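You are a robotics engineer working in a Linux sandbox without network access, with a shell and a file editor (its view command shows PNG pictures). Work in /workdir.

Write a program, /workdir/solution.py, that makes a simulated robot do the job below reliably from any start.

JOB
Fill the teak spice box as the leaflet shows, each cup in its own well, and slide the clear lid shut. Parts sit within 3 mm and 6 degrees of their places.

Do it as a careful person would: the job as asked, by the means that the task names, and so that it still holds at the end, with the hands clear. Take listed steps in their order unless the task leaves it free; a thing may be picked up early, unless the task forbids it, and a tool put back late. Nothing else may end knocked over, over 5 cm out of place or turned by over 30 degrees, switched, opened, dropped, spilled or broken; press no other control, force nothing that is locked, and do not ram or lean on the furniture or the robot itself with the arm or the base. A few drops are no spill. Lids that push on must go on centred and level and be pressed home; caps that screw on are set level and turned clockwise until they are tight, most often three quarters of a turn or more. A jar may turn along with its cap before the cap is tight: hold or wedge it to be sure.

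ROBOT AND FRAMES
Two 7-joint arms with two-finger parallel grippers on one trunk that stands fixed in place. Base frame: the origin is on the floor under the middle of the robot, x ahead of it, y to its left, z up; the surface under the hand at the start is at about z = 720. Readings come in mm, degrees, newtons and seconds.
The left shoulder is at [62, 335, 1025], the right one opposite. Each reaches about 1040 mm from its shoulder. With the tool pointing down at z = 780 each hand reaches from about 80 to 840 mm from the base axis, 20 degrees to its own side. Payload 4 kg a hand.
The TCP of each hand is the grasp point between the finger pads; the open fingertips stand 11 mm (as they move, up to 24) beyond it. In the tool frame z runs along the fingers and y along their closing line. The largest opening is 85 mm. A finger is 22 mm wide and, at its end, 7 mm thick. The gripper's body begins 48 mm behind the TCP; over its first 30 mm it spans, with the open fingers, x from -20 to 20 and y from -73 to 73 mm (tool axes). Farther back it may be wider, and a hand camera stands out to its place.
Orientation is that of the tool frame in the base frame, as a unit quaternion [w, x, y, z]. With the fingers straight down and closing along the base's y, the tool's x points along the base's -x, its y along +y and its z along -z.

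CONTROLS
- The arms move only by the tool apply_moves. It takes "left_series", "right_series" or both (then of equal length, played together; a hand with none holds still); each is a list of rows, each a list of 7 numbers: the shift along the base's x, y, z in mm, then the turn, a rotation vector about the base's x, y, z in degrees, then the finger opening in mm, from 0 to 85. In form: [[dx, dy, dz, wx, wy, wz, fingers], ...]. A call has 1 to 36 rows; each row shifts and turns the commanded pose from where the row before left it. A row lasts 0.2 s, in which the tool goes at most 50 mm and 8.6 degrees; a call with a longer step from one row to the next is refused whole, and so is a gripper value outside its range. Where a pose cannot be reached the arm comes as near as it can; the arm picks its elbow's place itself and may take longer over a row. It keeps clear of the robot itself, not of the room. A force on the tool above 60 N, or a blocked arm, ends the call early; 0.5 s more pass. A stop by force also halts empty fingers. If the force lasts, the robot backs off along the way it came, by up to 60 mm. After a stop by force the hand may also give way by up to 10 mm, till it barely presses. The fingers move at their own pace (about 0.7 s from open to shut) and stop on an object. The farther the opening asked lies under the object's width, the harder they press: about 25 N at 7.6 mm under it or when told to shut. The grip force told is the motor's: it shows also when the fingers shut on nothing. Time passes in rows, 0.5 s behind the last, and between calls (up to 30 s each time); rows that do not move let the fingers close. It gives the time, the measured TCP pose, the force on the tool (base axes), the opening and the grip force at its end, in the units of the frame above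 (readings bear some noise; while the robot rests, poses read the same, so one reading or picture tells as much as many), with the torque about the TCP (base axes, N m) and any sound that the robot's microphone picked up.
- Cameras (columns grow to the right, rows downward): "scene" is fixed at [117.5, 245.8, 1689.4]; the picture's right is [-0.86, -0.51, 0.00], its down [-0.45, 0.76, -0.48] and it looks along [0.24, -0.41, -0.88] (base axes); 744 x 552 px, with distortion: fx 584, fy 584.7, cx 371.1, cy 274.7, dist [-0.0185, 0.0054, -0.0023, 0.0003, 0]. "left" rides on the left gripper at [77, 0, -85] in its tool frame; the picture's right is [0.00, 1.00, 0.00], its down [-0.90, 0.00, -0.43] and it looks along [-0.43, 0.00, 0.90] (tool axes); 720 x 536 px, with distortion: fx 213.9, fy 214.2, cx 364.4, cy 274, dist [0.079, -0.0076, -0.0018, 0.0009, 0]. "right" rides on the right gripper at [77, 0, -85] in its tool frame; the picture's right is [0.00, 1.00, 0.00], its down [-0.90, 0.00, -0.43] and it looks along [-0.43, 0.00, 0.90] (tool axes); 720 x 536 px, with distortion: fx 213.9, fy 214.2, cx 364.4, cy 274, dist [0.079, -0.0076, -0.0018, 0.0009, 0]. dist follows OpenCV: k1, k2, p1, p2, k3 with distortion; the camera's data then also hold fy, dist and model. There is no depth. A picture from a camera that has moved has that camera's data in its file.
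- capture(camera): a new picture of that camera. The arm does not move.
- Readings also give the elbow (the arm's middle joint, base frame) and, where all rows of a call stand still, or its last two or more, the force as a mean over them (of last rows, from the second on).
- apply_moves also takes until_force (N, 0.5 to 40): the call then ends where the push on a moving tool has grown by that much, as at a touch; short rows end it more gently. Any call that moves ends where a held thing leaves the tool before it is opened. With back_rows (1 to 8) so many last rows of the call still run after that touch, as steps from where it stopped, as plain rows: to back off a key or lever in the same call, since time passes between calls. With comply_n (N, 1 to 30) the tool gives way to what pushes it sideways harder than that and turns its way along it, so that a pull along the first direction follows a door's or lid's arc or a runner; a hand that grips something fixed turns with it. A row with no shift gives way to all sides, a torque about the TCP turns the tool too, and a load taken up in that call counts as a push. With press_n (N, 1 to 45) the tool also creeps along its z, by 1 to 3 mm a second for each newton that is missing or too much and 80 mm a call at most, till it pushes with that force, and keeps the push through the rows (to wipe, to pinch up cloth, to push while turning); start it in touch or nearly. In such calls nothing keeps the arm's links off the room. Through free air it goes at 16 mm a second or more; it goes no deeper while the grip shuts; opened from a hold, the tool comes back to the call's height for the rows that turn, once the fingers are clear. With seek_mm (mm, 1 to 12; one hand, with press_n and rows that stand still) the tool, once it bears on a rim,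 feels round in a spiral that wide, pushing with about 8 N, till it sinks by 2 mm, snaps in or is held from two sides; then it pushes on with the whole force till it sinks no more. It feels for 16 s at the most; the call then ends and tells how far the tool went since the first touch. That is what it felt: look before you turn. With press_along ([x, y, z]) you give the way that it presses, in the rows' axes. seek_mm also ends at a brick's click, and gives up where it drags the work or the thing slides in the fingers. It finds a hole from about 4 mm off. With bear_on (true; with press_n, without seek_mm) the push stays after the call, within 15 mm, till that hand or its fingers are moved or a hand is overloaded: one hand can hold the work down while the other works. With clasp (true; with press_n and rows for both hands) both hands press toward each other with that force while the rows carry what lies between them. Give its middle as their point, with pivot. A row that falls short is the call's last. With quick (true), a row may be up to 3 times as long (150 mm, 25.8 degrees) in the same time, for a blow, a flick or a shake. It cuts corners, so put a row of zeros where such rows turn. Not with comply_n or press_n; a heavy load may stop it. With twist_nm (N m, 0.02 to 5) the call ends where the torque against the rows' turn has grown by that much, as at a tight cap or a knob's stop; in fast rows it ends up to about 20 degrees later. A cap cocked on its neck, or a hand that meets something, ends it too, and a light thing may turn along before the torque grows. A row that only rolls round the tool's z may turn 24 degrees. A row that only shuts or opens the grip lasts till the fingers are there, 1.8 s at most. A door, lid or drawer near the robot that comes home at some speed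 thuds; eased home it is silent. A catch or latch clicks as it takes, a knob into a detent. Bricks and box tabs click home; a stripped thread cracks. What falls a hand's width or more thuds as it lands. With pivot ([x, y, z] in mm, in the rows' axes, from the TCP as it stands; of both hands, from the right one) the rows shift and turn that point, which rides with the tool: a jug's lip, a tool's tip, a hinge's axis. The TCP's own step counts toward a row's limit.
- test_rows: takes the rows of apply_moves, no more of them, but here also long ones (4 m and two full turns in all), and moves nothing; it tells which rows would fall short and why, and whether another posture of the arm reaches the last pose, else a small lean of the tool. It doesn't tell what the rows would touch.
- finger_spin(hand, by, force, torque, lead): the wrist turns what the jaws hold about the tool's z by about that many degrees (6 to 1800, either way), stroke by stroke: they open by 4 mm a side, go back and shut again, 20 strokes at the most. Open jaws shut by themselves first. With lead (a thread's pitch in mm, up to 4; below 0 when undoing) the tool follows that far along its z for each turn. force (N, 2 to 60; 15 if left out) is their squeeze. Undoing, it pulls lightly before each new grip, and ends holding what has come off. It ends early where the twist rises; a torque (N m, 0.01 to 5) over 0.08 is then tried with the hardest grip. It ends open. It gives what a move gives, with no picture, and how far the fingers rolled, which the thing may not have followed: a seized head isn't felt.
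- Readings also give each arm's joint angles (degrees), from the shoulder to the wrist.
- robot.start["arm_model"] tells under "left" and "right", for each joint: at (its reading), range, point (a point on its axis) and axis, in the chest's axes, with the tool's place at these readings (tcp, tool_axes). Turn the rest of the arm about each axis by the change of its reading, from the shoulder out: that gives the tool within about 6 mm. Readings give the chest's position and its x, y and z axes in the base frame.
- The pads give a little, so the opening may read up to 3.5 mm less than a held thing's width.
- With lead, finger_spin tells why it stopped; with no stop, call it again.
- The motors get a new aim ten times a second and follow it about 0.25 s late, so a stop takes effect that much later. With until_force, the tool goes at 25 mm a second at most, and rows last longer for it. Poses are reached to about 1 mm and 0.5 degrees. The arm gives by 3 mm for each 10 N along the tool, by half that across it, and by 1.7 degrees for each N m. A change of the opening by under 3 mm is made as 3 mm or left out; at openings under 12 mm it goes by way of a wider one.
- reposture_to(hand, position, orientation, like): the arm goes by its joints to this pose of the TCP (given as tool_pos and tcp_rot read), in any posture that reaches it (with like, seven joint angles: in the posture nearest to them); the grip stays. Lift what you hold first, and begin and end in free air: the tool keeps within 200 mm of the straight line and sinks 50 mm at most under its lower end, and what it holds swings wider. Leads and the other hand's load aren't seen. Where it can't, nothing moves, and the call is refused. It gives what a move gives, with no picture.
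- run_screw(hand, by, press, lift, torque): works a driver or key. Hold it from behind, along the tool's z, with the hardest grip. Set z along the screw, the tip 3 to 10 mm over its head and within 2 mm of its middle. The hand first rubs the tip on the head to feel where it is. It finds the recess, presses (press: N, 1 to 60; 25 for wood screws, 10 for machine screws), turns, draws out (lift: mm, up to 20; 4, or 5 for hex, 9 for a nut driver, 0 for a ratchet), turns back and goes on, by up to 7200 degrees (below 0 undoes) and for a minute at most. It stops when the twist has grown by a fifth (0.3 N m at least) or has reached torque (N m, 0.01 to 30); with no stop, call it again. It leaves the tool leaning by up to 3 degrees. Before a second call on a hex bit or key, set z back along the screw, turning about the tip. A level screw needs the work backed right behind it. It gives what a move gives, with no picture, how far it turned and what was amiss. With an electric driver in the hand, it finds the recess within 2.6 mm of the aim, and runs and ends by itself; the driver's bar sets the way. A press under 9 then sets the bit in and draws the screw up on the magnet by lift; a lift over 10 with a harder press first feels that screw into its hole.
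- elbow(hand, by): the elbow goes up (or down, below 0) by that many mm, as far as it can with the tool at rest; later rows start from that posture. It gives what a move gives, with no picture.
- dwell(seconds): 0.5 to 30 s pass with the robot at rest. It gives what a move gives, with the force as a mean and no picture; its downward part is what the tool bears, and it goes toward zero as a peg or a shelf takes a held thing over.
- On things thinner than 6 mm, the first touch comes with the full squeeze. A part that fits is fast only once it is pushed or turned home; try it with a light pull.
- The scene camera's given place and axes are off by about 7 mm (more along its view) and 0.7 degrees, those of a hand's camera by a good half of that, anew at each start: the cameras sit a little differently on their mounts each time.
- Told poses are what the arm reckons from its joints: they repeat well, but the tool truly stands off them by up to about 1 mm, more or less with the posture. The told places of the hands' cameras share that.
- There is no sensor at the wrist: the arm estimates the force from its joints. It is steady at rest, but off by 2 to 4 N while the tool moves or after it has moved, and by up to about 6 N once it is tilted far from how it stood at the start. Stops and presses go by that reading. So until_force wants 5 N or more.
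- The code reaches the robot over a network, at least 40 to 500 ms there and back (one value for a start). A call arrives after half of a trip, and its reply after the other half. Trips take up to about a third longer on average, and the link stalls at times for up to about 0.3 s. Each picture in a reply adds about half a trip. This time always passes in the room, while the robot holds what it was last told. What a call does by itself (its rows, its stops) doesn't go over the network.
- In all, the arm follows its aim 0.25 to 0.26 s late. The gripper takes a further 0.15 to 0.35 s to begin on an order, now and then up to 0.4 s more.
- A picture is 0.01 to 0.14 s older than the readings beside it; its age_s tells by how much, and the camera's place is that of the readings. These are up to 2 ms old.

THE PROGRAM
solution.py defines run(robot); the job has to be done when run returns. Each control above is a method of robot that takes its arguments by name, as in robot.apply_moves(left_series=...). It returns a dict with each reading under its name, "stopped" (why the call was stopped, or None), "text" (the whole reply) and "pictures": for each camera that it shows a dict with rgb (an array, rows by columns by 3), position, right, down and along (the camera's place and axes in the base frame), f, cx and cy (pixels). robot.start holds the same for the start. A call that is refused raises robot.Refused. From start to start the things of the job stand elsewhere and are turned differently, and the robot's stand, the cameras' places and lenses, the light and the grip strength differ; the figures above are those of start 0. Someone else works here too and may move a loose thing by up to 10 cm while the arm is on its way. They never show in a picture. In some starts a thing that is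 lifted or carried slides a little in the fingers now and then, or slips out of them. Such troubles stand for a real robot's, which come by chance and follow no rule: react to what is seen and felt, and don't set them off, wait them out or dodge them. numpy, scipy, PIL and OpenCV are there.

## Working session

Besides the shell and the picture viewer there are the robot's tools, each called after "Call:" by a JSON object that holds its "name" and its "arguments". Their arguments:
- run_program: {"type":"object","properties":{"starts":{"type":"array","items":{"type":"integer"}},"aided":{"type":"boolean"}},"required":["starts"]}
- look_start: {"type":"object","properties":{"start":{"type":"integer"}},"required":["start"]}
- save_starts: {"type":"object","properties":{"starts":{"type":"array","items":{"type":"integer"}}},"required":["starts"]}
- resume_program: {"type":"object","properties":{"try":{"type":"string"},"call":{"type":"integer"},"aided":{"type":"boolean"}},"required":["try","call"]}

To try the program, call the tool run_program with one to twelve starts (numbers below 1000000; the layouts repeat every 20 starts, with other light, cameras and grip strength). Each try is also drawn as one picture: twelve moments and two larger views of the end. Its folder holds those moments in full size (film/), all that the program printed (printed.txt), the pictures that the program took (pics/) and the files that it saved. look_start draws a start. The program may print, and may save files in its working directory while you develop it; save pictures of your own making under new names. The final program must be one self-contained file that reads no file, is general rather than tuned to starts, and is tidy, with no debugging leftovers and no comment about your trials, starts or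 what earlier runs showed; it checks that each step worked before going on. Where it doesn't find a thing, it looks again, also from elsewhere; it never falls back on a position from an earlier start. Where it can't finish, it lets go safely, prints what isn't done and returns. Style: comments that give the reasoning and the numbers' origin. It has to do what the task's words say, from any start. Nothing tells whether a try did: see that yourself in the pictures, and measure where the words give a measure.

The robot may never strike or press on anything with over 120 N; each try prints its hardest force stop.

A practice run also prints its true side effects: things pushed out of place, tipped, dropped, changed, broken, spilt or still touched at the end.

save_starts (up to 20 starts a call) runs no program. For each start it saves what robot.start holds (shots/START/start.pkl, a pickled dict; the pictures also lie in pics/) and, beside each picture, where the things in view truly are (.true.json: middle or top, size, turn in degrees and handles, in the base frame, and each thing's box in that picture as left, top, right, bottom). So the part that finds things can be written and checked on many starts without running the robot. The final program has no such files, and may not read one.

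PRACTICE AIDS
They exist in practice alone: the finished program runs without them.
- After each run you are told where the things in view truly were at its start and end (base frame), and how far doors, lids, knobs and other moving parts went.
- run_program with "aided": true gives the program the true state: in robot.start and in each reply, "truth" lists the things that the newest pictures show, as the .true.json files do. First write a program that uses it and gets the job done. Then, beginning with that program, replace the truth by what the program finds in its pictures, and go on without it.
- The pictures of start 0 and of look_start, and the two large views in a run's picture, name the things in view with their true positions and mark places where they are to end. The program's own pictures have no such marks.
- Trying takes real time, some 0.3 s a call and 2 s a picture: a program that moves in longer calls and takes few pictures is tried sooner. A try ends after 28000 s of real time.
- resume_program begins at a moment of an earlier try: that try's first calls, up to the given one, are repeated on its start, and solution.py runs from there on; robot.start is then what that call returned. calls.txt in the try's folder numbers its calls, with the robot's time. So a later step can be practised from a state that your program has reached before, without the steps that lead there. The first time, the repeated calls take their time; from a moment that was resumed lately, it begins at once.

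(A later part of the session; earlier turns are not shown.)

```bash
cd /workdir/dev; cat p4_hand.py p5_plan.py
```

```text
# ---------------------------------------------------------------------------- the hands

SHUT, WIDE_OPEN = 0.0, 85.0
# mm a row (0.2 s): empty, with a load, and next to things
BRISK, LADEN, GENTLE = 45.0, 25.0, 5.0
TOUCH = 6.0  # N; the force reading wanders by up to 4 N while the tool moves

# Where a hand waits while the other works. The left one stays inside its shoulder, as a wall
# stands close by on that side; both are far enough out to keep the upper arm off the vertical.
PARKING = {"left": (520, 280, 1000), "right": (420, -580, 1000)}


class Hand:
    """One arm: its readings, the pose it was last told to take, and its camera."""

    def __init__(self, robot, side, readings):
        self.robot, self.side, self.readings = robot, side, readings
        arm = robot.start["arm_model"][side]
        joints = np.array(arm["point"])
        self.shoulder = joints[1] + robot.start["chest position"]
        self.wrist_back = norm(joints[5] - arm["tcp"])
        # 20 mm short of the stretched arm leaves the elbow bent by 27 degrees.
        self.span = norm(joints[3] - joints[1]) + norm(joints[5] - joints[3]) - 20
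        self.roll_sense = -np.sign(np.dot(arm["axis"][6], arm["tool_axes"][2]))
        self.aim, self.grip = self.pose, WIDE_OPEN
        self.mount_error = np.zeros(6)
        self.other_parked = drum(shift(*PARKING["left" if side == "right" else "right"]), 130, -30, 500)

    @property
    def pose(self):
        w, x, y, z = self.readings[self.side + "_tcp_rot"]
        pose = shift(*self.readings[self.side + "_tool_pos"])
        pose[:3, :3] = Rotation.from_quat([x, y, z, w]).as_matrix()
        return pose

    @property
    def opening(self):
        return self.readings[self.side + "_opening"]

    @property
    def force(self):
        return np.array(self.readings[self.side + "_ft_force"])

    def look(self):
        return View(self.robot.capture(camera=self.side)["pictures"][self.side], self)

    def wrist(self, pose):
        """From the shoulder to the wrist."""
        return pose[:3, 3] - self.wrist_back * pose[:3, 2] - self.shoulder

    def winding(self, pose):
        """The tool's yaw from the arm's own direction; the last joint's stops are at 0 and 360."""
        upright = turn(*-lean_to(-pose[:3, 2])) @ pose @ POINTING_DOWN
        return (yaw_of(upright) - heading(self.wrist(pose))) % 360

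    def wound(self, position, winding, pitch=0.0):
        return tool_pose(position, heading(np.asarray(position) - self.shoulder) + winding, pitch)

    def reaches(self, pose):
        # Nearer than 290 mm to the shoulder's axis the hand would crowd its own arm.
        wrist = self.wrist(pose)
        nearest = min(norm(wrist[:2]), norm(pose[:2, 3] - self.shoulder[:2]))
        return (290 < norm(wrist) < self.span and nearest > 200
                and 30 <= self.winding(pose) <= 330)

    def course(self, start, goal, step):
        """Poses from start to goal, one for each row, never across the last joint's stops."""
        def state(pose, winding):
            lean = lean_to(-pose[:3, 2])
            return np.array([*pose[:3, 3], *lean[:2], heading(self.wrist(pose)) + winding])

        first, last = self.winding(start), self.winding(goal)
        if not 29 < first < 331:
            # Close to the stops only the joint's reading tells on which side of them it is.
            joint = 180 + self.roll_sense * self.readings[self.side + "_joint angles"][6]
            first = joint + wrapped(first - joint)
        if abs(first + wrapped(last - first) - 180) < 205:  # the elbow makes up for a little
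            last = first + wrapped(last - first)
        a, b = state(start, first), state(goal, last)
        rows = int(max(norm(b[:3] - a[:3]) / step, norm(b[3:] - a[3:]) / 7.0)) + 1
        return [shift(*s[:3]) @ turn(*s[3:5]) @ turn(z=s[5]) @ POINTING_DOWN
                for s in np.linspace(a, b, rows + 1)[1:]]

    def route(self, goals, step):
        """A row at rest after each goal lets the arm, which lags by a row, catch up there."""
        legs = zip([self.aim, *goals], goals)
        return [pose for start, goal in legs for pose in self.course(start, goal, step) + [goal]
                if not np.allclose(start, goal)]

    def play(self, poses, **options):
        """Run through the poses; gives the reason if the robot stopped short."""
        for first in range(0, len(poses), 36):
            aims = [self.aim, *poses[first:first + 36]]
            rows = [[*map(float, (*(b - a)[:3, 3], *turn_between(a, b), self.grip))]
                    for a, b in zip(aims, aims[1:])]
            try:
                reply = self.robot.apply_moves(**{self.side + "_series": rows}, **options)
            except self.robot.Refused as refusal:
                raise Setback(f"a move was refused: {refusal}") from refusal
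            self.readings.update(reply)
            if reply["stopped"]:
                self.aim = self.pose  # after a stop, rows count from about where the tool got to
                return reply["stopped"]
            self.aim = aims[-1]
        return None

    def move(self, *goals, step=BRISK):
        """Go through free air; anything but arriving is a setback."""
        def is_off(mm):
            return apart(self.pose, goals[-1]) > mm or norm(turn_between(self.pose, goals[-1])) > mm

        stopped = self.play(self.route(goals, step))
        if not stopped and is_off(1.2) and not is_off(15):
            # The arm's own scatter is smaller: a stop or a press has shifted what rows count from.
            LOG('resync', self.pose[:3, 3] - goals[-1][:3, 3], turn_between(goals[-1], self.pose))
            self.aim = self.pose
            stopped = self.play(self.route(goals[-1:], step))
        if stopped or is_off(4):
            self.aim = self.pose
            raise Setback(f"the {self.side} hand did not arrive: {stopped or 'it fell short'}")

    def rise_to(self, z):
        if self.aim[2, 3] < z - 1:
            self.move(shift(z=z - self.aim[2, 3]) @ self.aim, step=LADEN)

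    def feel(self, *goals, step=GENTLE, force=TOUCH):
        """Go slowly and stop at a touch; tells whether there was one."""
        return self.play(self.route(goals, step), until_force=force) is not None

        self.grip = opening
        self.play([self.aim])

    def raise_elbow(self):
        """Left to itself the elbow swings out a little with each move, toward joint stops and
        walls. The third joint tells by how much."""
        if abs(self.readings[self.side + "_joint angles"][2]) > 30:
            try:
                self.readings.update(self.robot.elbow(hand=self.side, by=200))
            except self.robot.Refused:
                pass  # it is as high as it goes here


# ---------------------------------------------------------------------------- planning

# Openings: round a cup, round one in a tight place, off one in its well, round the knob.
ROUND_CUP, CLOSE_ROUND_CUP, OFF_CUP, ROUND_KNOB = 58.0, 52.0, 49.0, 44.0
LOOK_HEIGHT = 105.0  # over a grasp, for the first of the two looks at a thing
# The lid's x in the box before it goes in, and when its front edge reaches the lips.
LID_AHEAD, LID_AT_LIPS = BOX_X + LID_X + 10, LIP_END + LID_X

# pick: the cup's frame; hold: the tool's pose in it; spin: how the cup is turned at its goal.
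Carry = namedtuple("Carry", "cost hand opening pick hold spin")

# Pitch, roll and shift of the hand on a cup. The square ones hold it well enough for a well.
SQUARE_GRASPS = [(pitch, 0, 0) for pitch in (0, -10, 10, -20, 20)]
ALL_GRASPS = [*itertools.product((0, -15, 15, -30, 30), (0, -9, 9, -18, 18), (0, -5, 5)),
              *((sense * pitch, 0, 0) for pitch in (45, 60, 75, 135) for sense in (-1, 1)),
              *itertools.product((-90, 90), (0, 90), (0, -5, 5))]  # rolled by 90: by its ends


def cup_hold(pitch, roll, aside):
    """The tool's pose in a cup's frame. The pads cover the top 18 mm, so that they end 6 mm
    over the tray when the cup is in its well; a leaning hand turns about their middle.
    Pitched, it takes the cup lower down; rolled, higher up, where it is not yet so wide."""
    depth = 9 + abs(pitch) / 10 - 7 * abs(np.sin(np.radians(2 * roll)))
    return shift(aside, 0, -depth) @ turn(x=roll) @ turn(y=-pitch) @ shift(z=13) @ POINTING_DOWN


def backed_off(tool, far):
    """The tool drawn away as steeply as the fingers can go without pushing what is between."""
    closing = tool[:3, 1]
    way = UP - closing[2] * closing
    return shift(*far * way / norm(way)) @ tool


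def stances(hand, cup, hold, opening, solids):
    """The ways round a cup that the hand can stand in, each as a cost and the cup's frame."""
    points = hand_points(opening)
    for spin in range(0, 360, 15):
        frame = cup @ turn(z=spin)
        tool = frame @ hold
        steep = angle(UP, -tool[:3, 2]) < 62 and abs(angle(UP, tool[:3, 1]) - 90) < 32
        if steep and hand.reaches(tool) and hand.reaches(shift(z=LOOK_HEIGHT) @ tool):
            way_in = [backed_off(tool, far) for far in (0, 15, 35)]
            room = gap(swept(points, way_in), [*solids, hand.other_parked], 8)
            if room > 0.5:
                yield 12 / room + abs(hand.winding(tool) - 180) / 150, frame


def plan_carry(hands, cup, goal, grasps, solids):
    """The cheapest way for one hand to take the cup to the goal; None if there is none."""
    def price(option):  # a lean, a change of hands and a narrow opening each need a good reason
        grasp, hand, opening = option
        return np.abs(grasp).sum() / 5 + hands.index(hand) + (ROUND_CUP - opening) / 2

    best = None
    for option in sorted(itertools.product(grasps, hands, (ROUND_CUP, CLOSE_ROUND_CUP, OFF_CUP - 1)), key=price):
        if best and best.cost < price(option) + 4:  # no two stances cost less than that
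            break
        grasp, hand, opening = option
        hold, roll = cup_hold(*grasp), abs(grasp[1])
        opening += CUP_HIGH - 2 * CUP_R if roll == 90 else roll / 6
        picks = list(stances(hand, cup, hold, opening, solids))
        puts = list(stances(hand, goal, hold, OFF_CUP, solids)) if picks else []
        for (pick_cost, pick), (put_cost, put) in itertools.product(picks, puts):
            swing = abs(hand.winding(put @ hold) - hand.winding(pick @ hold))
            cost = price(option) + pick_cost + put_cost + swing / 150
            if best is None or cost < best.cost:
                best = Carry(cost, hand, opening, pick, hold, inv(goal) @ put)
    return best


def plan_relay(scene, hands, name):
    """A carry to a free spot that helps with a cup which can't go to its well directly.

    One carry turns a cup by a quarter at most, and in a tight place not at all. If no hand
    gets at the cup, a neighbour goes instead. Gives the cup's name, the carry and the goal.
    """
    distances = {other: apart(cup, scene.cups[name]) for other, cup in scene.cups.items()}
    for other in sorted((other for other in distances if distances[other] < 90), key=distances.get):
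        cup, spots = scene.cups[other], free_spots(scene, hands, other)[:15:5]
        tries = [(cup, spot) for spot in spots if cup[2, 2] > -0.7]
        tries += [(cup, spot @ turn(z=yaw) @ ON_ITS_SIDE)
                  for spot in spots for yaw in (90, -90, 0) if cup[2, 2] < 0.7]
        tries += [(cup @ UPSIDE_DOWN, spot) for spot in spots if cup[2, 2] < -0.7]
        for start, goal in tries:
            carry = plan_carry(hands, start, goal, ALL_GRASPS, scene.solids(other))
            if carry:
                return other, carry, goal
    raise Setback(f"no hand can get at the {name}")


def free_spots(scene, hands, name):
    """Level places where both hands could get at the cup, the near and roomy ones first."""
    solids, spots = scene.solids(name, "ground"), []
    for x, y in itertools.product(range(290, 600, 20), range(-500, 300, 20)):
        spot = shift(x, y, scene.ground((x, y, 0)) + CUP_HIGH)
        if (abs(scene.off_board(spot[:3, 3])) > CUP_R + 15
                and all(hand.reaches(hand.wound(spot[:3, 3] + 130 * UP, 180)) for hand in hands)):
            room = gap(place(spot, CUP_POINTS), solids, 70)
            if room > 15:
                spots.append((apart(spot, scene.cups[name]) - 5 * room, spot))
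    return [spot for _, spot in sorted(spots, key=lambda entry: entry[0])]


def lid_hold(side):
    """The tool's pose in the lid's frame. The fingers close along the lid, so that they push it
    squarely and the camera sees all of it; their tips end 4 mm over it."""
    return tool_pose((0, 0, KNOB_TOP + 8), 90 * side)


def lid_sides(scene, hand, box, margin):
    """The sides from which the hand can run the lid into a box that stands so."""
    run = [box @ shift(x, 0, SHELF_Z) for x in np.linspace(LID_SHUT, LID_AHEAD + margin, 6)]
    solids = scene.solids("ground", "sticks", "box", "lid", *WELLS)
    sides = []
    for side in (-1, 1):
        tools = [lid @ lid_hold(side) for lid in run]
        points = np.vstack([swept(LID_POINTS, run), swept(hand_points(ROUND_KNOB), tools)])
        unbroken = np.ptp([hand.winding(tool) for tool in tools]) < 120
        if unbroken and all(map(hand.reaches, tools)) and gap(points, solids) > margin:
            sides.append(side)
    return sides


def spanner(hand, box, goal, tips_z):
    """Tool poses that take the box to the goal, with the open fingers as a spanner.

    They straddle the middle of a long wall at 27 degrees, clear by 4 mm, and meet it after a
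    turn of 6; the arm gives by 2 more. They then push sideways, which does not pry them apart.
    """
    by = wrapped(yaw_of(goal) - yaw_of(box))
    boxes = [shift(*share * (goal - box)[:2, 3]) @ box @ turn(z=share * by)
             for share in np.linspace(0, 1, int(abs(by) / 3) + 2)]
    options = []
    for wall, flip in itertools.product((-1, 1), (0, 180)):
        def astride(slant):
            middle = (0, wall * (BOX_Y - WALL / 2), tips_z + fingertip(WIDE_OPEN))
            return tool_pose(middle, 90 + flip - np.sign(by) * slant)

        tools = [*(box @ astride(slant) for slant in (27, 24, 21)),
                 *(pose @ astride(19) for pose in boxes),
                 *(boxes[-1] @ astride(slant) for slant in (22, 25))]
        windings = np.array([hand.winding(tool) for tool in tools])
        if all(map(hand.reaches, tools)):
            options.append((abs(windings - 180).max(), tools))
    return boxes, min(options, key=lambda option: option[0])[1] if options else None


def plan_room(scene, hand):
    """The least turn of the box that gives the lid a free run."""
    solids, options = scene.solids("ground", "box", *WELLS), []
    for by, aside in itertools.product(range(-120, 121, 10), (0, 20, 40, -20)):
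        goal = shift(y=aside) @ scene.box @ turn(z=by)
        if by and lid_sides(scene, hand, goal, 35):  # enough for a turn that ends 4 degrees off
            boxes, tools = spanner(hand, scene.box, goal, SHELF_Z)
            if tools:
                crowding = max(8 - gap(swept(BOX_POINTS, boxes[1:]), solids), 0)
                options.append((abs(by) + abs(aside) + 20 * crowding, goal))
    if not options:
        raise Setback("there is no room to run the lid in")
    return min(options, key=lambda option: option[0])[1]
```

```bash
cd /workdir/dev; sed -n 1,330p p6_job.py
```

```text
# ---------------------------------------------------------------------------- the job

class Job:
    def __init__(self, robot):
        readings = dict(robot.start)
        self.left, self.right = Hand(robot, "left", readings), Hand(robot, "right", readings)
        self.hand = self.right  # the one at work
        self.load = None        # the name of what it holds ...
        self.hold = None        # ... and the tool's pose in that thing's frame
        self.scene = Scene()
        self.surveys = 0
        self.box_home = None    # where the box stood before it was turned for the lid

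    # ------------------------------------------------------------------------ getting about

    @property
    def hands(self):
        return [self.hand, self.left if self.hand is self.right else self.right]

    def park(self, hand):
        if apart(hand.aim, shift(*PARKING[hand.side])) > 10:
            hand.rise_to(870)
            hand.move(hand.wound(PARKING[hand.side], np.clip(hand.winding(hand.aim), 60, 300)))
            hand.raise_elbow()

    def call_on(self, hand):
        self.hand = hand
        self.park(self.hands[1])

    def travel(self, goal):
        """Up, across and down, no higher than it takes to pass everything by 12 mm."""
        hand, solids = self.hand, self.scene.solids(self.load)
        points = hand_points(max(hand.opening, hand.grip))
        if self.load:
            shape = LID_POINTS if self.load == "lid" else CUP_POINTS
            points = np.vstack([points, place(inv(self.hold), shape)])
        for z in min(hand.aim[2, 3], goal[2, 3]) + np.array([*range(0, 100, 10), 130, 170, 220]):
            start, end = (shift(z=max(z - pose[2, 3], 0)) @ pose for pose in (hand.aim, goal))
            if all(gap(place(pose, points), solids, 13) > 12 for pose in hand.course(start, end, 20)):
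                return hand.move(start, end, goal, step=LADEN if self.load else BRISK)
        raise Setback(f"the {hand.side} hand has no free way")

    def holds(self, name):
        """The pads give by up to 3.5 mm, and a thing held aslant is up to 7 mm wider."""
        least, most = (2 * KNOB_X, 2 * KNOB_X) if name == "lid" else (CUP_HIGH, 2 * CUP_R)
        return least - 4.5 < self.hand.opening < most + 7

    def let_go(self, opening):
        self.load = None
        self.hand.set_grip(opening)
        self.hand.move(shift(z=45) @ self.hand.aim, step=2 * GENTLE)

    # ------------------------------------------------------------------------ looking

    def look_round(self):
        """Pictures that show each part of the table at least twice, each time from other places."""
        ahead, aside, turned = [(0, 0, 0), (20, -60, 50), (-20, -30, -35)][self.surveys % 3]
        self.surveys += 1
        tours = {self.left: [(420, 20, 930, 160), (450, 120, 950, 70), (420, 220, 980, 160),
                             (480, 280, 1000, 250)],
                 self.right: [(450, 10, 950, 250), (420, -130, 950, 150), (480, -230, 930, 80),
                              (430, -340, 950, 180), (450, -450, 960, 260), (430, -540, 980, 140)]}
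        views = []
        for hand, tour in tours.items():
            self.call_on(hand)
            hand.rise_to(870)
            hand.grip = WIDE_OPEN
            for x, y, z, winding in tour:
                hand.raise_elbow()
                hand.move(hand.wound((x + ahead, y + aside, z), winding + turned, -10))
                views.append(hand.look())
        return views

    def survey(self):
        """Find everything anew. The first time, the empty box also calibrates the cameras."""
        scene, views = self.scene, self.look_round()
        first = scene.leaflet is None
        own = {hand: [view for view in views if view.hand is hand] for hand in self.hands if first}
        for hand in own:
            calibrate(hand, own[hand])
        scene.find_box(views)
        for hand in own:
            calibrate(hand, own[hand], scene.box)
            LOG('mount', hand.side, hand.mount_error)
        scene.refit_box(views)
        scene.find_board(views)
        scene.find_leaflet(views)
        scene.find_lid(views)
        if scene.lid_travel() is None or len(scene.filled) < len(WELLS):  # the lid tints them
            scene.find_cups(views)

    def look_over(self, position):
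        """Two pictures from 160 mm over a place, from different sides."""
        self.call_on(self.right)
        hand, views = self.hand, []
        hand.grip = WIDE_OPEN
        first = np.clip(hand.winding(hand.aim), 60, 300)
        for winding in (first, first + 70 * np.sign(180.5 - first)):
            self.travel(hand.wound((*position[:2], BOARD_Z + 170), winding, -10))
            views.append(hand.look())
        hand.raise_elbow()
        return views

    def measure_hold(self, view, foot_shows=True):
        """Things slide in the fingers: see how this one sits now, and give its pose."""
        if not self.holds(self.load):
            raise Setback(f"the {self.load} has slipped out of the fingers")
        thing = view.tool @ inv(self.hold)
        if self.load == "lid":
            thing = self.scene.refit_lid([view], thing, (0.3, 2, 3, 4, 0.3, 0.3))
        else:
            thing = fit_held_cup(view, thing, foot_shows)
            LOG('in hand', (self.hold @ inv(view.tool) @ thing)[:3, 3], turn_between(shift(), self.hold @ inv(view.tool) @ thing)[1], support([view], held_cup_edges, thing))
        self.hold = inv(thing) @ view.tool
        return thing

    # ------------------------------------------------------------------------ the cups

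    def pick_cup(self, name, carry):
        """Look at the cup twice on the way down, since it may be moved at any time."""
        hand, cup, views = carry.hand, carry.pick, []
        self.call_on(hand)
        hand.grip = carry.opening
        self.travel(shift(z=LOOK_HEIGHT) @ cup @ carry.hold)
        hand.raise_elbow()
        tips = place(cup @ carry.hold, hand_points(carry.opening))[:, 2].min()
        clear = place(cup, CUP_POINTS)[:, 2].max() - tips
        for doubt, over in (5, 17), (2, 4):
            views.append(hand.look())
            cup = self.scene.refit_cup(views, cup, doubt)
            LOG('cup refit', agreement(views[-1:], cup_edges, cup[None])[0], (cup - carry.pick)[:3, 3], angle(UP, cup[:3, 2]))
            if agreement(views[-1:], cup_edges, cup[None])[0] < SEEN - 0.07:
                raise Setback("the cup is not where it was")
            hand.move(backed_off(cup @ carry.hold, clear + over), step=LADEN)
        # In the box the fingers may rub on a wall; it gives way to them at 6 to 9 N.
        if hand.feel(cup @ carry.hold, force=2 * TOUCH if self.scene.over_box(cup) else TOUCH):
            raise Setback("a finger met something on its way down")
        hand.set_grip(SHUT)
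        if not self.holds(name):
            raise Setback("the fingers did not close on the cup")
        self.load, self.hold = name, carry.hold
        hand.move(backed_off(hand.aim, 15), step=GENTLE)

    def put_in_well(self, spin):
        """A cup enters only within 0.7 mm, so cup and box are measured in the same picture."""
        hand, scene, name = self.hand, self.scene, self.load
        depth = TRAY_Z - FLOOR_Z

        def over_well(height):
            return shift(z=height) @ scene.well(name) @ spin @ self.hold

        self.travel(over_well(BOX_TOP - FLOOR_Z + 5))
        state = "hovering"
        for _ in range(12):
            view = hand.look()
            cup = self.measure_hold(view, state == "hovering")
            scene.refit_box([view], cup)
            height = (cup - scene.well(name))[2, 3]
            LOG('well', state, height, place(inv(scene.well(name) @ spin) @ cup, (0, 0, -36))[:2], angle(UP, cup[:3, 2]), hand.force)
            if state != "hovering" and scene.in_well(name, cup):
                break
            if state == "hovering":
                if not hand.feel(over_well(height), over_well(depth + 4)):
                    hand.feel(over_well(-2), step=GENTLE / 2)
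                state = "touching"
            elif state == "touching" and height < depth + 3:
                # On the tray it has to feel for the well; in the well it only rubs.
                how = {"seek_mm": 4} if height > depth - 3 else {"comply_n": 3}
                hand.play([hand.aim] * 6, press_n=8, **how)
                hand.aim, state = hand.pose, "pressed"
            else:
                hand.move(shift(z=max(depth + 8 - height, 8)) @ hand.aim, step=GENTLE)
                state = "hovering"
        else:
            raise Setback("the cup does not go into its well")
        self.let_go(OFF_CUP)
        if not scene.shows_filled([hand.look()], name):
            raise Setback("the cup has not stayed in its well")
        scene.filled.append(name)
        del scene.cups[name]

    def put_down(self, pose):
        """Set the load down there, by feel, since it may have slid in the fingers."""
        self.travel(shift(z=25) @ pose @ self.hold)
        self.hand.feel(shift(z=-5) @ pose @ self.hold)
        self.let_go(ROUND_KNOB if self.load == "lid" else ROUND_CUP)

    def advance_cup(self, name):
        """Take the cup to its well, or else make a move after which that can be done."""
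        scene = self.scene
        if name not in scene.cups:
            raise Setback(f"the {name} is not to be seen")
        over_well = [drum(scene.well(name), CUP_R + 2, -CUP_HIGH, 60)]
        for other, cup in scene.cups.items():
            if other != name and gap(place(cup, CUP_POINTS), over_well) < 0:
                return self.relay(other)
        carry = plan_carry(self.hands, scene.cups[name], scene.well(name), SQUARE_GRASPS,
                           scene.solids(name))
        if carry:
            LOG('plan', name, carry.hand.side, carry.cost, carry.opening, angle(UP, -carry.hold[:3, 2]), yaw_of(carry.spin))
            self.pick_cup(name, carry)
            self.put_in_well(carry.spin)
        else:
            self.relay(name)

    def relay(self, name):
        name, carry, goal = plan_relay(self.scene, self.hands, name)
        LOG('relay', name, carry.hand.side, carry.cost, carry.opening, lean_to(-carry.hold[:3, 2]), carry.hold[:3, 3], goal[:3, 3], goal[:3, 2])
        self.pick_cup(name, carry)
        self.put_down(goal @ carry.spin)
        self.survey()

    # ------------------------------------------------------------------------ the box and the lid

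    def inspect_box(self):
        """Measure the box from above, with the lid in its groove or else with its cups."""
        scene, views = self.scene, self.look_over(self.scene.box[:3, 3])
        lid_is_in = scene.lid_travel() is not None
        try:
            scene.refit_box(views)
        except Setback:
            scene.find_box(views)
            scene.refit_box(views)
        if lid_is_in:
            scene.lid = scene.lid_in_groove(views)
            return
        seated = [scene.well(name) for name in WELLS if scene.shows_filled(views, name)]
        found = scene.name_cups(views, seated)
        for name in WELLS:
            if name not in found or not scene.in_well(name, found[name]):
                raise Setback(f"the {name} is not in its well")

    def turn_box(self, goal, tips_z):
        hand = self.hand
        tools = spanner(hand, self.scene.box, goal, tips_z)[1]
        if not tools:
            raise Setback("the hand cannot reach to turn the box")
        hand.grip = WIDE_OPEN
        self.travel(shift(z=30) @ tools[0])
        self.scene.refit_box([hand.look()])
        if hand.feel(tools[0]) or hand.play(tools[1:], until_force=20):
            raise Setback("the box does not turn freely")
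        self.let_go(WIDE_OPEN)
        if self.scene.lid_travel() is not None:
            self.scene.lid = goal @ inv(self.scene.box) @ self.scene.lid
        self.scene.box = goal

    def pick_lid(self, sides):
        """Take the lid by its knob, with the wrist wound much as it will be at the box."""
        hand, scene = self.hand, self.scene
        in_groove = scene.lid_travel() is not None
        goal = scene.box @ shift(LID_SHUT if in_groove else LID_AHEAD, 0, SHELF_Z)
        solids, options = scene.solids("lid"), []
        for side, end in itertools.product(sides, (0, 180)):  # the lid goes in either way round
            lid, hold = scene.lid @ turn(z=end), lid_hold(side)
            first, last = hand.winding(lid @ hold), hand.winding(goal @ hold)
            if hand.reaches(lid @ hold) and gap(place(lid @ hold, hand_points(ROUND_KNOB)), solids) > 1:
                options.append((abs(last - first) + abs(last - 180) / 3, lid, hold))
        if not options:
            raise Setback("the hand cannot get at the lid")
        _, lid, hold = min(options, key=lambda option: option[0])
        hand.grip = ROUND_KNOB
        self.travel(shift(z=LOOK_HEIGHT) @ lid @ hold)
        hand.raise_elbow()
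        for far in (45, 22):  # the fingertips are then 30 and 7 mm over the knob
            if not in_groove:
                lid = scene.lid = scene.refit_lid([hand.look()], lid)
            hand.move(lid @ shift(z=far) @ hold, step=LADEN)
        if hand.feel(lid @ hold):
            raise Setback("a finger met something on its way down")
        hand.set_grip(SHUT)
        if not self.holds("lid"):
            raise Setback("the fingers did not close on the knob")
        self.load, self.hold = "lid", hold

    def lid_at(self, x, height):
        """The tool's pose for the held lid to be at this x of the box, so high over the shelf."""
        return self.scene.box @ shift(x, 0, SHELF_Z + height) @ self.hold

    def held_lid(self):
        """Where the held lid is, in the box's frame."""
        return (inv(self.scene.box) @ self.hand.pose @ inv(self.hold))[:3, 3]

    def enter_lid(self):
        """Bring the lid's front edge between the fences, 4 mm high, and lay it on the shelf."""
        hand = self.hand
        hand.move(shift(z=15) @ hand.aim, step=GENTLE)
        self.travel(self.lid_at(LID_AHEAD, 25))
        for _ in range(2):
            view = hand.look()
            self.measure_hold(view)
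            self.scene.refit_box([view])
            hand.move(self.lid_at(LID_AHEAD, 4), step=GENTLE)
        if hand.feel(self.lid_at(LID_AT_LIPS + 8, 4)):
            raise Setback("the lid does not pass between the fences")

    def slide_lid(self):
        """Push the lid along its groove till it meets the far wall.

        Its front edge bears on the shelf until it is under the lips; from there it runs in the
        middle of its play. The box slides about as easily as a touch is felt, so it is watched.
        """
        hand, snags = self.hand, 0
        stages = [(LID_AT_LIPS + 8, -1.0), (LID_AT_LIPS - 15, -1.0), (140, 0.6), (LID_SHUT + 8, 0.6)]
        for x, height in [stage for stage in stages if stage[0] < self.held_lid()[0] + 3]:
            while hand.feel(self.lid_at(x, height), force=TOUCH + 2) and self.held_lid()[0] > x + 4:
                snags += 1
                LOG('snag', x, self.held_lid(), hand.force)
                if snags > 3 or not self.holds("lid"):
                    raise Setback("the lid sticks in its groove")
                self.scene.refit_box([hand.look()])
                height -= 1 if height < 0 else 0
                hand.play(hand.route([self.lid_at(self.held_lid()[0] + 5, height)], GENTLE))
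            LOG('slide', self.held_lid(), hand.force)
            if x < LID_AT_LIPS:
                self.scene.refit_box([hand.look()])
        hand.feel(self.lid_at(LID_SHUT - 3, 0.6), step=1.5)
        LOG('slid', self.held_lid(), hand.force)
        self.let_go(ROUND_KNOB)
        self.scene.lid = self.scene.box @ shift(LID_SHUT, 0, SHELF_Z)

    def advance_lid(self):
        """Take the next step toward a shut box that stands as it did; tells if none was left."""
        scene = self.scene
        self.inspect_box()
        if scene.lid is None:
            raise Setback("the lid is not to be seen")
        travel = scene.lid_travel()
        sides = lid_sides(scene, self.right, scene.box, 10) if travel is None else (-1, 1)
        if not sides:
```

```bash
cd /workdir/dev; sed -n 331,800p p6_job.py; cat mk.sh rec.py ed.py off.py
```

```text
            goal = plan_room(scene, self.right)
            LOG('room', (goal - scene.box)[:3, 3], yaw_of(inv(scene.box) @ goal))
            self.box_home = scene.box if self.box_home is None else self.box_home
            self.turn_box(goal, SHELF_Z)  # 4 mm over the cups
        elif travel is None or travel > 2:
            self.pick_lid(sides)
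            if travel is None:
                self.enter_lid()
            self.slide_lid()
        elif self.box_home is not None and abs(yaw_of(inv(scene.box) @ self.box_home)) > 12:
            LOG('back', (self.box_home - scene.box)[:3, 3], yaw_of(inv(scene.box) @ self.box_home))
            self.turn_box(self.box_home, SHELF_Z + LID_THICK + 2)
        else:
            return True
        return False

    # ------------------------------------------------------------------------ all of it

    def free_hand(self):
        """After a setback: stand what the hand holds in a safe place, and come up."""
        hand, scene = self.hand, self.scene
        hand.set_grip(hand.grip)  # fingers that have lost their load now close
        if self.load == "lid" and self.holds("lid"):
            along = self.held_lid()
            in_line = abs(along[1]) < 5 and abs(along[2] - SHELF_Z) < 7
            if not in_line or along[0] > LIP_END:  # farther in, the groove bears it
                if in_line:
                    hand.feel(shift(*(LID_AHEAD - along[0]) * scene.box[:3, 0]) @ hand.aim, force=20)
                self.put_down(scene.lid)
        elif self.load and self.holds(self.load):
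            hand.rise_to(BOARD_Z + BOX_TOP + 55)
            for spot in free_spots(scene, self.hands, self.load):
                ways = list(stances(hand, spot, self.hold, ROUND_CUP, scene.solids(self.load)))
                if ways:
                    self.put_down(min(ways, key=lambda way: way[0])[1])
                    break
        if hand.aim[2, 3] < 870:
            self.let_go(min(max(hand.grip, hand.opening + 5), WIDE_OPEN))
        self.load = None

    def work(self):
        """Go through the leaflet's steps. After any setback, look at everything again."""
        for _ in range(6):
            try:
                if self.surveys:
                    self.free_hand()
                self.survey()
                for _ in range(24):  # two carries for each cup, and the steps of the lid
                    waiting = [name for name in WELLS if name not in self.scene.filled]
                    if waiting:
                        self.advance_cup(waiting[0])
                    elif self.advance_lid():
                        return True
            except Setback as setback:
                LOG('SETBACK', setback)
                print(f"Setback: {setback}. Looking again.")
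        return False


def run(robot):
    job = Job(robot)
    done = job.work()
    try:
        if not done:
            job.free_hand()
        job.park(job.hand)
    except Setback as setback:
        print(f"The hand could not be cleared away: {setback}.")
    if done:
        print("All eight cups are in their wells and the lid is shut.")
    else:
        missing = [name for name in WELLS if name not in job.scene.filled]
        print(f"Not done. Cups not in their wells: {', '.join(missing) or 'none'}.")
#!/bin/bash
cd /workdir/dev; cat p[0-9]_*.py rec.py "$@" > ../solution.py; python3 -m py_compile ../solution.py && wc -l ../solution.py

def LOG(*a):
    def f(x):
        if isinstance(x, (float, np.floating)): return f'{x:.2f}'
        if isinstance(x, np.ndarray): return np.array2string(x, precision=1, suppress_small=True)
        if isinstance(x, (list, tuple)): return '(' + ' '.join(f(y) for y in x) + ')'
        return str(x)
    _LOGF.write(f'[{len(_R[0].log)-1 if _R else 0}] ' + ' '.join(f(x) for x in a) + '\n'); _LOGF.flush()
_R = []


_run = run
_J = []
_init = Job.__init__
def _i(s, r): _init(s, r); _J[:] = [s]
Job.__init__ = _i
class _Rec:
    def __init__(s, r):
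        s.r = r; s.start = r.start; s.Refused = r.Refused; s.log = [('start', {}, s.pack(r.start))]
    def pack(s, out):
        out = dict(out)
        if out.get('pictures'):
            out['pictures'] = {c: {**p, 'rgb': cv2.imencode('.png', p['rgb'])[1]} for c, p in out['pictures'].items()}
        return out
    def __getattr__(s, name):
        def f(**k):
            out = getattr(s.r, name)(**k); s.log.append((name, k, s.pack(out))); return out
        return f
def run(robot):
    import pickle
    global _LOGF
    _LOGF = open('log.txt', 'w')
    r = _Rec(robot); _R[:] = [r]
    try: _run(r)
    finally:
        for i in range(0, len(r.log), 100): pickle.dump(r.log[i:i+100], open(f'rec{i//100}.pkl', 'wb'))
def rep(f,a,b,n=1):
    f='/workdir/dev/'+f; s=open(f).read(); assert s.count(a)==n,(f,s.count(a),a); open(f,'w').write(s.replace(a,b))
def repdef(f,name,new):
    """replace a def (function or method) by name"""
    import re
    f='/workdir/dev/'+f; L=open(f).read().split('\n')
    i=[k for k,l in enumerate(L) if re.match(r'\s*def '+name+r'\(',l)]; assert len(i)==1,(name,i); i=i[0]
    ind=len(L[i])-len(L[i].lstrip()); j=i+1
    while j<len(L) and (not L[j].strip() or len(L[j])-len(L[j].lstrip())>ind): j+=1
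    k=j
    while not L[k-1].strip(): k-=1
    L[i:(k if new else j)]=new.strip('\n').split('\n') if new else []
    open(f,'w').write('\n'.join(L))
import pickle,glob,json,os,sys,time
import numpy as np, cv2
np.set_printoptions(suppress=True,precision=2,linewidth=170)
src=''.join(open(f).read() for f in sorted(glob.glob('/workdir/dev/p[0-9]_*.py')))
open('/workdir/tmp/all.py','w').write(src)
exec(compile(src,'/workdir/tmp/all.py','exec'))
def unpack(o):
    o=dict(o)
    if o.get('pictures'): o['pictures']={c:{**p,'rgb':cv2.imdecode(p['rgb'],1)} for c,p in o['pictures'].items()}
    return o
def rec(d):
    log=[]
    for i in range(len(glob.glob(d+'/rec*.pkl'))): log+=pickle.load(open(f'{d}/rec{i}.pkl','rb'))
    return log
def short(tr): return {t['name'].split()[0] if 'cup' in t['name'] else t['name'].split()[-1]:t for t in tr}
def truth0(n):
    T={}
    for c in('scene','left','right'): T.update(short(json.load(open(f'/workdir/shots/{n%20}/pics/000_{c}.true.json'))['things']))
    T.setdefault('leaflet',dict(centre=[799,-156,853],yaw=-82)); return T
class Fake: pass
def views(d):
    log=rec(d); r=Fake(); r.start=unpack(log[0][2]); rd=dict(r.start); H={s:Hand(r,s,rd) for s in('left','right')}
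    V=[View(r.start['pictures'][s],H[s]) for s in H]
    for v in V: v.truth=short(r.start.get('truth',[])); v.call=0
    for i,(n,k,o) in enumerate(log[1:],1):
        if n=='capture':
            v=View(unpack(o)['pictures'][k['camera']],H[k['camera']]); v.truth=short(o.get('truth',[])); v.call=i; V.append(v)
        else: rd.update(o)
    return V,H
def shot(n):
    r=Fake(); r.start=pickle.load(open(f'/workdir/shots/{n}/start.pkl','rb')); rd=dict(r.start); H={s:Hand(r,s,rd) for s in('left','right')}
    return [View(r.start['pictures'][s],H[s]) for s in H],H
def num(d): return int(d.split('start')[-1].split('_')[0].strip('/'))
def draw(v,pts=(),box=None,sc=1,mask=False,g=1):
    im=((v.rgb[...,::-1]/255.)**g*255).astype(np.uint8).copy(); x0=y0=0
    if mask: im[cv2.morphologyEx(v.clear,cv2.MORPH_GRADIENT,np.ones((2,2),np.uint8))>0]=(0,255,0)
    if box is not None:
        x0,y0,w,h=[int(b) for b in box]; im=cv2.warpAffine(im,np.float32([[1,0,-x0],[0,1,-y0]]),(w,h))
    im=cv2.resize(im,None,fx=sc,fy=sc,interpolation=cv2.INTER_CUBIC if sc>1 else cv2.INTER_AREA)
    for P,c in zip(pts,[(0,255,0),(255,0,255),(255,255,0),(0,255,255),(255,0,0)]*9):
        for u in (v.project(P).reshape(-1,2)-[x0,y0]+.5)*sc-.5: cv2.circle(im,(int(round(u[0])),int(round(u[1]))),1,c,-1)
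    return np.ascontiguousarray(im[::-1,::-1])
def sheet(ims,nc,out='/workdir/tmp/v.png',labels=None):
    ims=[i.copy() for i in ims]
    for i,l in zip(ims,labels or []): cv2.putText(i,str(l),(3,12),0,.42,(0,255,255))
    while len(ims)%nc: ims.append(ims[0]*0)
    cv2.imwrite(out,np.vstack([np.hstack(ims[i:i+nc]) for i in range(0,len(ims),nc)]))

def cal(d):
    V,H=views(d); T=truth0(num(d))
    box=shift(*T['box']['centre'][:2],728.6)@turn(z=T['box']['yaw'])
    for s in('left','right'):
        vs=[v for v in V[:8] if v.hand is H[s]]
        calibrate(H[s],vs); b=calibrate(H[s],vs,box)
    for v in V: v.remount()
    return V,H,T,b
RUNS=sorted(glob.glob('/workdir/runs/007_*'))

exec(open('/workdir/dev/rec.py').read().split('_R = []')[0]); _R=[]; _LOGF=sys.stdout
def some(d,calls):
    """views at these call numbers, calibrated as in the run"""
    d=glob.glob('/workdir/runs/'+d+'*')[-1] if not d.startswith('/') else d
    log=rec(d); r=Fake(); r.start=unpack(log[0][2]); rd=dict(r.start); H={s:Hand(r,s,rd) for s in('left','right')}; V={}; first=[]
    for i,(n,k,o) in enumerate(log[1:],1):
        if n=='capture':
            if i in calls or len(first)<6:
                v=View(unpack(o)['pictures'][k['camera']],H[k['camera']]); v.truth=short(o.get('truth',[])); v.call=i
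                if i in calls: V[i]=v
                if len(first)<6:
                    first.append(v)
                    if len(first)==6:
                        f=d+'/mount.pkl'
                        if not os.path.exists(f):
                            T=truth0(num(d)); box=shift(*T['box']['centre'][:2],728.6)@turn(z=T['box']['yaw'])
                            for h in H.values(): vs=[w for w in first if w.hand is h]; calibrate(h,vs); calibrate(h,vs,box)
                            pickle.dump({s:H[s].mount_error for s in H},open(f,'wb'))
                        for s,m in pickle.load(open(f,'rb')).items(): H[s].mount_error=m
                        for w in first: w.remount()
        else: rd.update(o)
    return [V[i] for i in calls]
def logged(d,word):
    d=glob.glob('/workdir/runs/'+d+'*')[-1] if not d.startswith('/') else d
    return [(int(l[1:l.index(']')]),l.strip()) for l in open(d+'/log.txt') if word in l]
```

```bash
cd /workdir/dev; cat t28.py; echo ------; cat t30.py; echo -----; cat x_drop.py; echo ----; cat calls.py t23.py; ls ../runs | tail -20
```

```text
from t27 import *
import off
def scene(d):
    f=f'/workdir/tmp/sc_{d}.pkl'; V,T=final(d); s=Scene()
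    if not os.path.exists(f):
        s.find_box(V); s.refit_box(V); s.find_board(V); s.find_leaflet(V); s.find_lid(V); pickle.dump(s.__dict__,open(f,'wb'))
    s.__dict__.update(pickle.load(open(f,'rb'))); return s,V,T
if __name__=='__main__':
  for d in ('012_start22','012_start25','012_start27'):
    s,V,T=scene(d)
    for n in WELLS:
        t=T[n]
        if t['tilt']>150 or t['tilt']<20 and n in('mustard','cumin'):
            cup=shift(*t['centre'])@shift(z=18)
            sp=place(cup,np.vstack([circle(0, 0, -1, r, 16)[:, :3] for r in (5, 10, 14)])); R=[]
            for v in s.views_onto(V,cup):
                w=s.white(v)
                if w is not None and v.shows(v.project(sp)).all():
                    a=sample(v.tone,v.project(sp)); r,g,b=np.median(a,0)-w; R.append([(r+g+b)/3,r-g,g-b,a.mean(1).std()])
            print(d,n,t['tilt'],np.median(R,0),np.array(R)[:,0],s.colour_gaps(V,cup).round(1))
    M=np.vstack([line((x,-13,20),(x,13,20),3) for x in(-17,17)]+[line((-15,y,4),(15,y,4),5) for y in(-22,22)])
    for z in (746,760,772):
        t0=time.time(); G=sweep(V,M,z,WORK_AREA,2.5,np.arange(0,180,15),60)
        print(z,round(time.time()-t0,1),[(n,t['centre'][2],[(i,round(norm(g[:2,3]-t['centre'][:2]))) for i,g in enumerate(G) if norm(g[:2,3]-t['centre'][:2])<14]) for n,t in T.items() if n in WELLS and 50<t['tilt']<130])
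------
from t28 import *
for d in ('012_start22','012_start25','012_start27'):
    s,V,T=scene(d); t0=time.time()
    dd=glob.glob('/workdir/runs/'+d)[0]; V0=some(d,[i for i,(n,k,o) in enumerate(rec(dd)) if n=='capture'][:10])
    s.first_views=V0; s.first_cups=[shift(*truth0(num(d))[n]['centre'])@shift(z=18) for n in WELLS]
    s.find_cups(V); print(d,time.time()-t0); hands=[V[0].hand,V[-1].hand]
    for n,c in s.cups.items():
        m=place(c,[0,0,-18]); k=min(WELLS,key=lambda n:norm(m-T[n]['centre'])); t0=time.time()
        print(n,k,place(inv(s.box),m).round(),m-T[k]['centre'],round(angle(UP,c[:3,2])),T[k]['tilt'],end=' ')
        if c[2,2]<.7:
            try: o,ca,g=plan_relay(s,hands,n); print('->',o,ca.hand.side,round(ca.cost),ca.opening,lean_to(-ca.hold[:3,2]).round(),ca.hold[2,1].round(),g[:3,3],g[:3,2].round(),end=' ')
            except Setback as e: print(e,end=' ')
        print(round(time.time()-t0))
-----

def _run(robot):
    """experiment: let every cup fall somewhere near or over the box, then survey twice"""
    job = Job(robot); job.survey(); sc = job.scene
    rng = np.random.default_rng(int(abs(sc.box[0, 3]) * 100))
    for name in list(WELLS)[:6]:
        try:
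            carry = plan_carry(sc, job.hands, name, sc.well(name), SQUARE_GRASPS)
            job.pick_cup(name, carry)
            x, y = WELLS[name]
            goal = sc.box @ shift(x * 1.2 + rng.uniform(-10, 10), np.sign(y) * (72 + rng.choice([-1, 1]) * rng.uniform(7, 20)), BOX_TOP + 36 + 16) @ carry.spin @ job.hold
            job.travel(goal)
            job.let_go(70); del sc.cups[name]
        except Setback as s:
            print(s); job.free_hand(); del sc.cups[name]
    job.surveys = 0
    LOG('final'); job.look_round()
----
from off import *
d=glob.glob('/workdir/runs/'+sys.argv[1]+'*')[-1]; log=rec(d); a,b=int(sys.argv[2]),int(sys.argv[3])
for i,(n,k,o) in enumerate(log):
    if a<=i<=b:
        if n=='capture': print(i,'capture',k['camera']); continue
        s='left' if 'left_series' in k or k.get('hand')=='left' else 'right'
        if s+'_tool_pos' not in o: print(i,n,o.get('text')); continue
        print(i,n[:5],s[0],len(k.get(s+'_series',[])),{x:k[x] for x in k if 'series' not in x} or '','t',o['time_s'],np.round(o[s+'_tool_pos'],1),'q',np.round(o[s+'_joint angles']).astype(int),'el',np.round(o[s+'_elbow']).astype(int),'F',np.round(o[s+'_ft_force'],1),'op',o[s+'_opening'],o['stopped'] or '')
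from off import *
d=glob.glob('/workdir/runs/'+sys.argv[1]+'*')[-1]; name=sys.argv[2]; last=None
for i,(n,k,o) in enumerate(rec(d)):
    T=short(o.get('truth',[]))
    if name in T:
        s=(T[name]['centre'],T[name]['tilt'])
        if s!=last: print(i,s,place(inv(shift(*T['box']['centre'][:2],728.6)@turn(z=T['box']['yaw'])),s[0]).round() if 'box' in T else '')
        last=s
007_start26
007_start29
007_start32
007_start36
007_start38
008_start43
008_start46
008_start52
008_start58
009_start0
010_start40
010_start46
010_start52
010_start58
011_start40
011_start52
011_start58
012_start22
012_start25
012_start27
```

```bash
cd /workdir/dev; ./mk.sh; cat t27.py | head -30
```

```text
1644 ../solution.py
from off import *
def final(d):
    d=glob.glob('/workdir/runs/'+d+'*')[-1]; a=logged(d,'final')[0][0]
    log=rec(d); caps=[i for i,(n,k,o) in enumerate(log) if n=='capture' and a<i]
    V=some(d,caps); T={}
    for v in V: T.update(v.truth)
    return V,T
if __name__=='__main__':
  ims=[];lab=[]
  for d in ('012_start22','012_start25','012_start27'):
    V,T=final(d)
    for n in list(WELLS)[:6]:
        p=np.array(T[n]['centre']); v=min((v for v in V if v.shows(v.project(p))),key=lambda v:angle(UP,v.eye-p))
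        c=v.project(p); ims.append(draw(v,[],(c[0]-35,c[1]-35,70,70),3)); lab.append(f"{d[-2:]} {n} {T[n]['tilt']}")
  sheet(ims,6,labels=lab)
```

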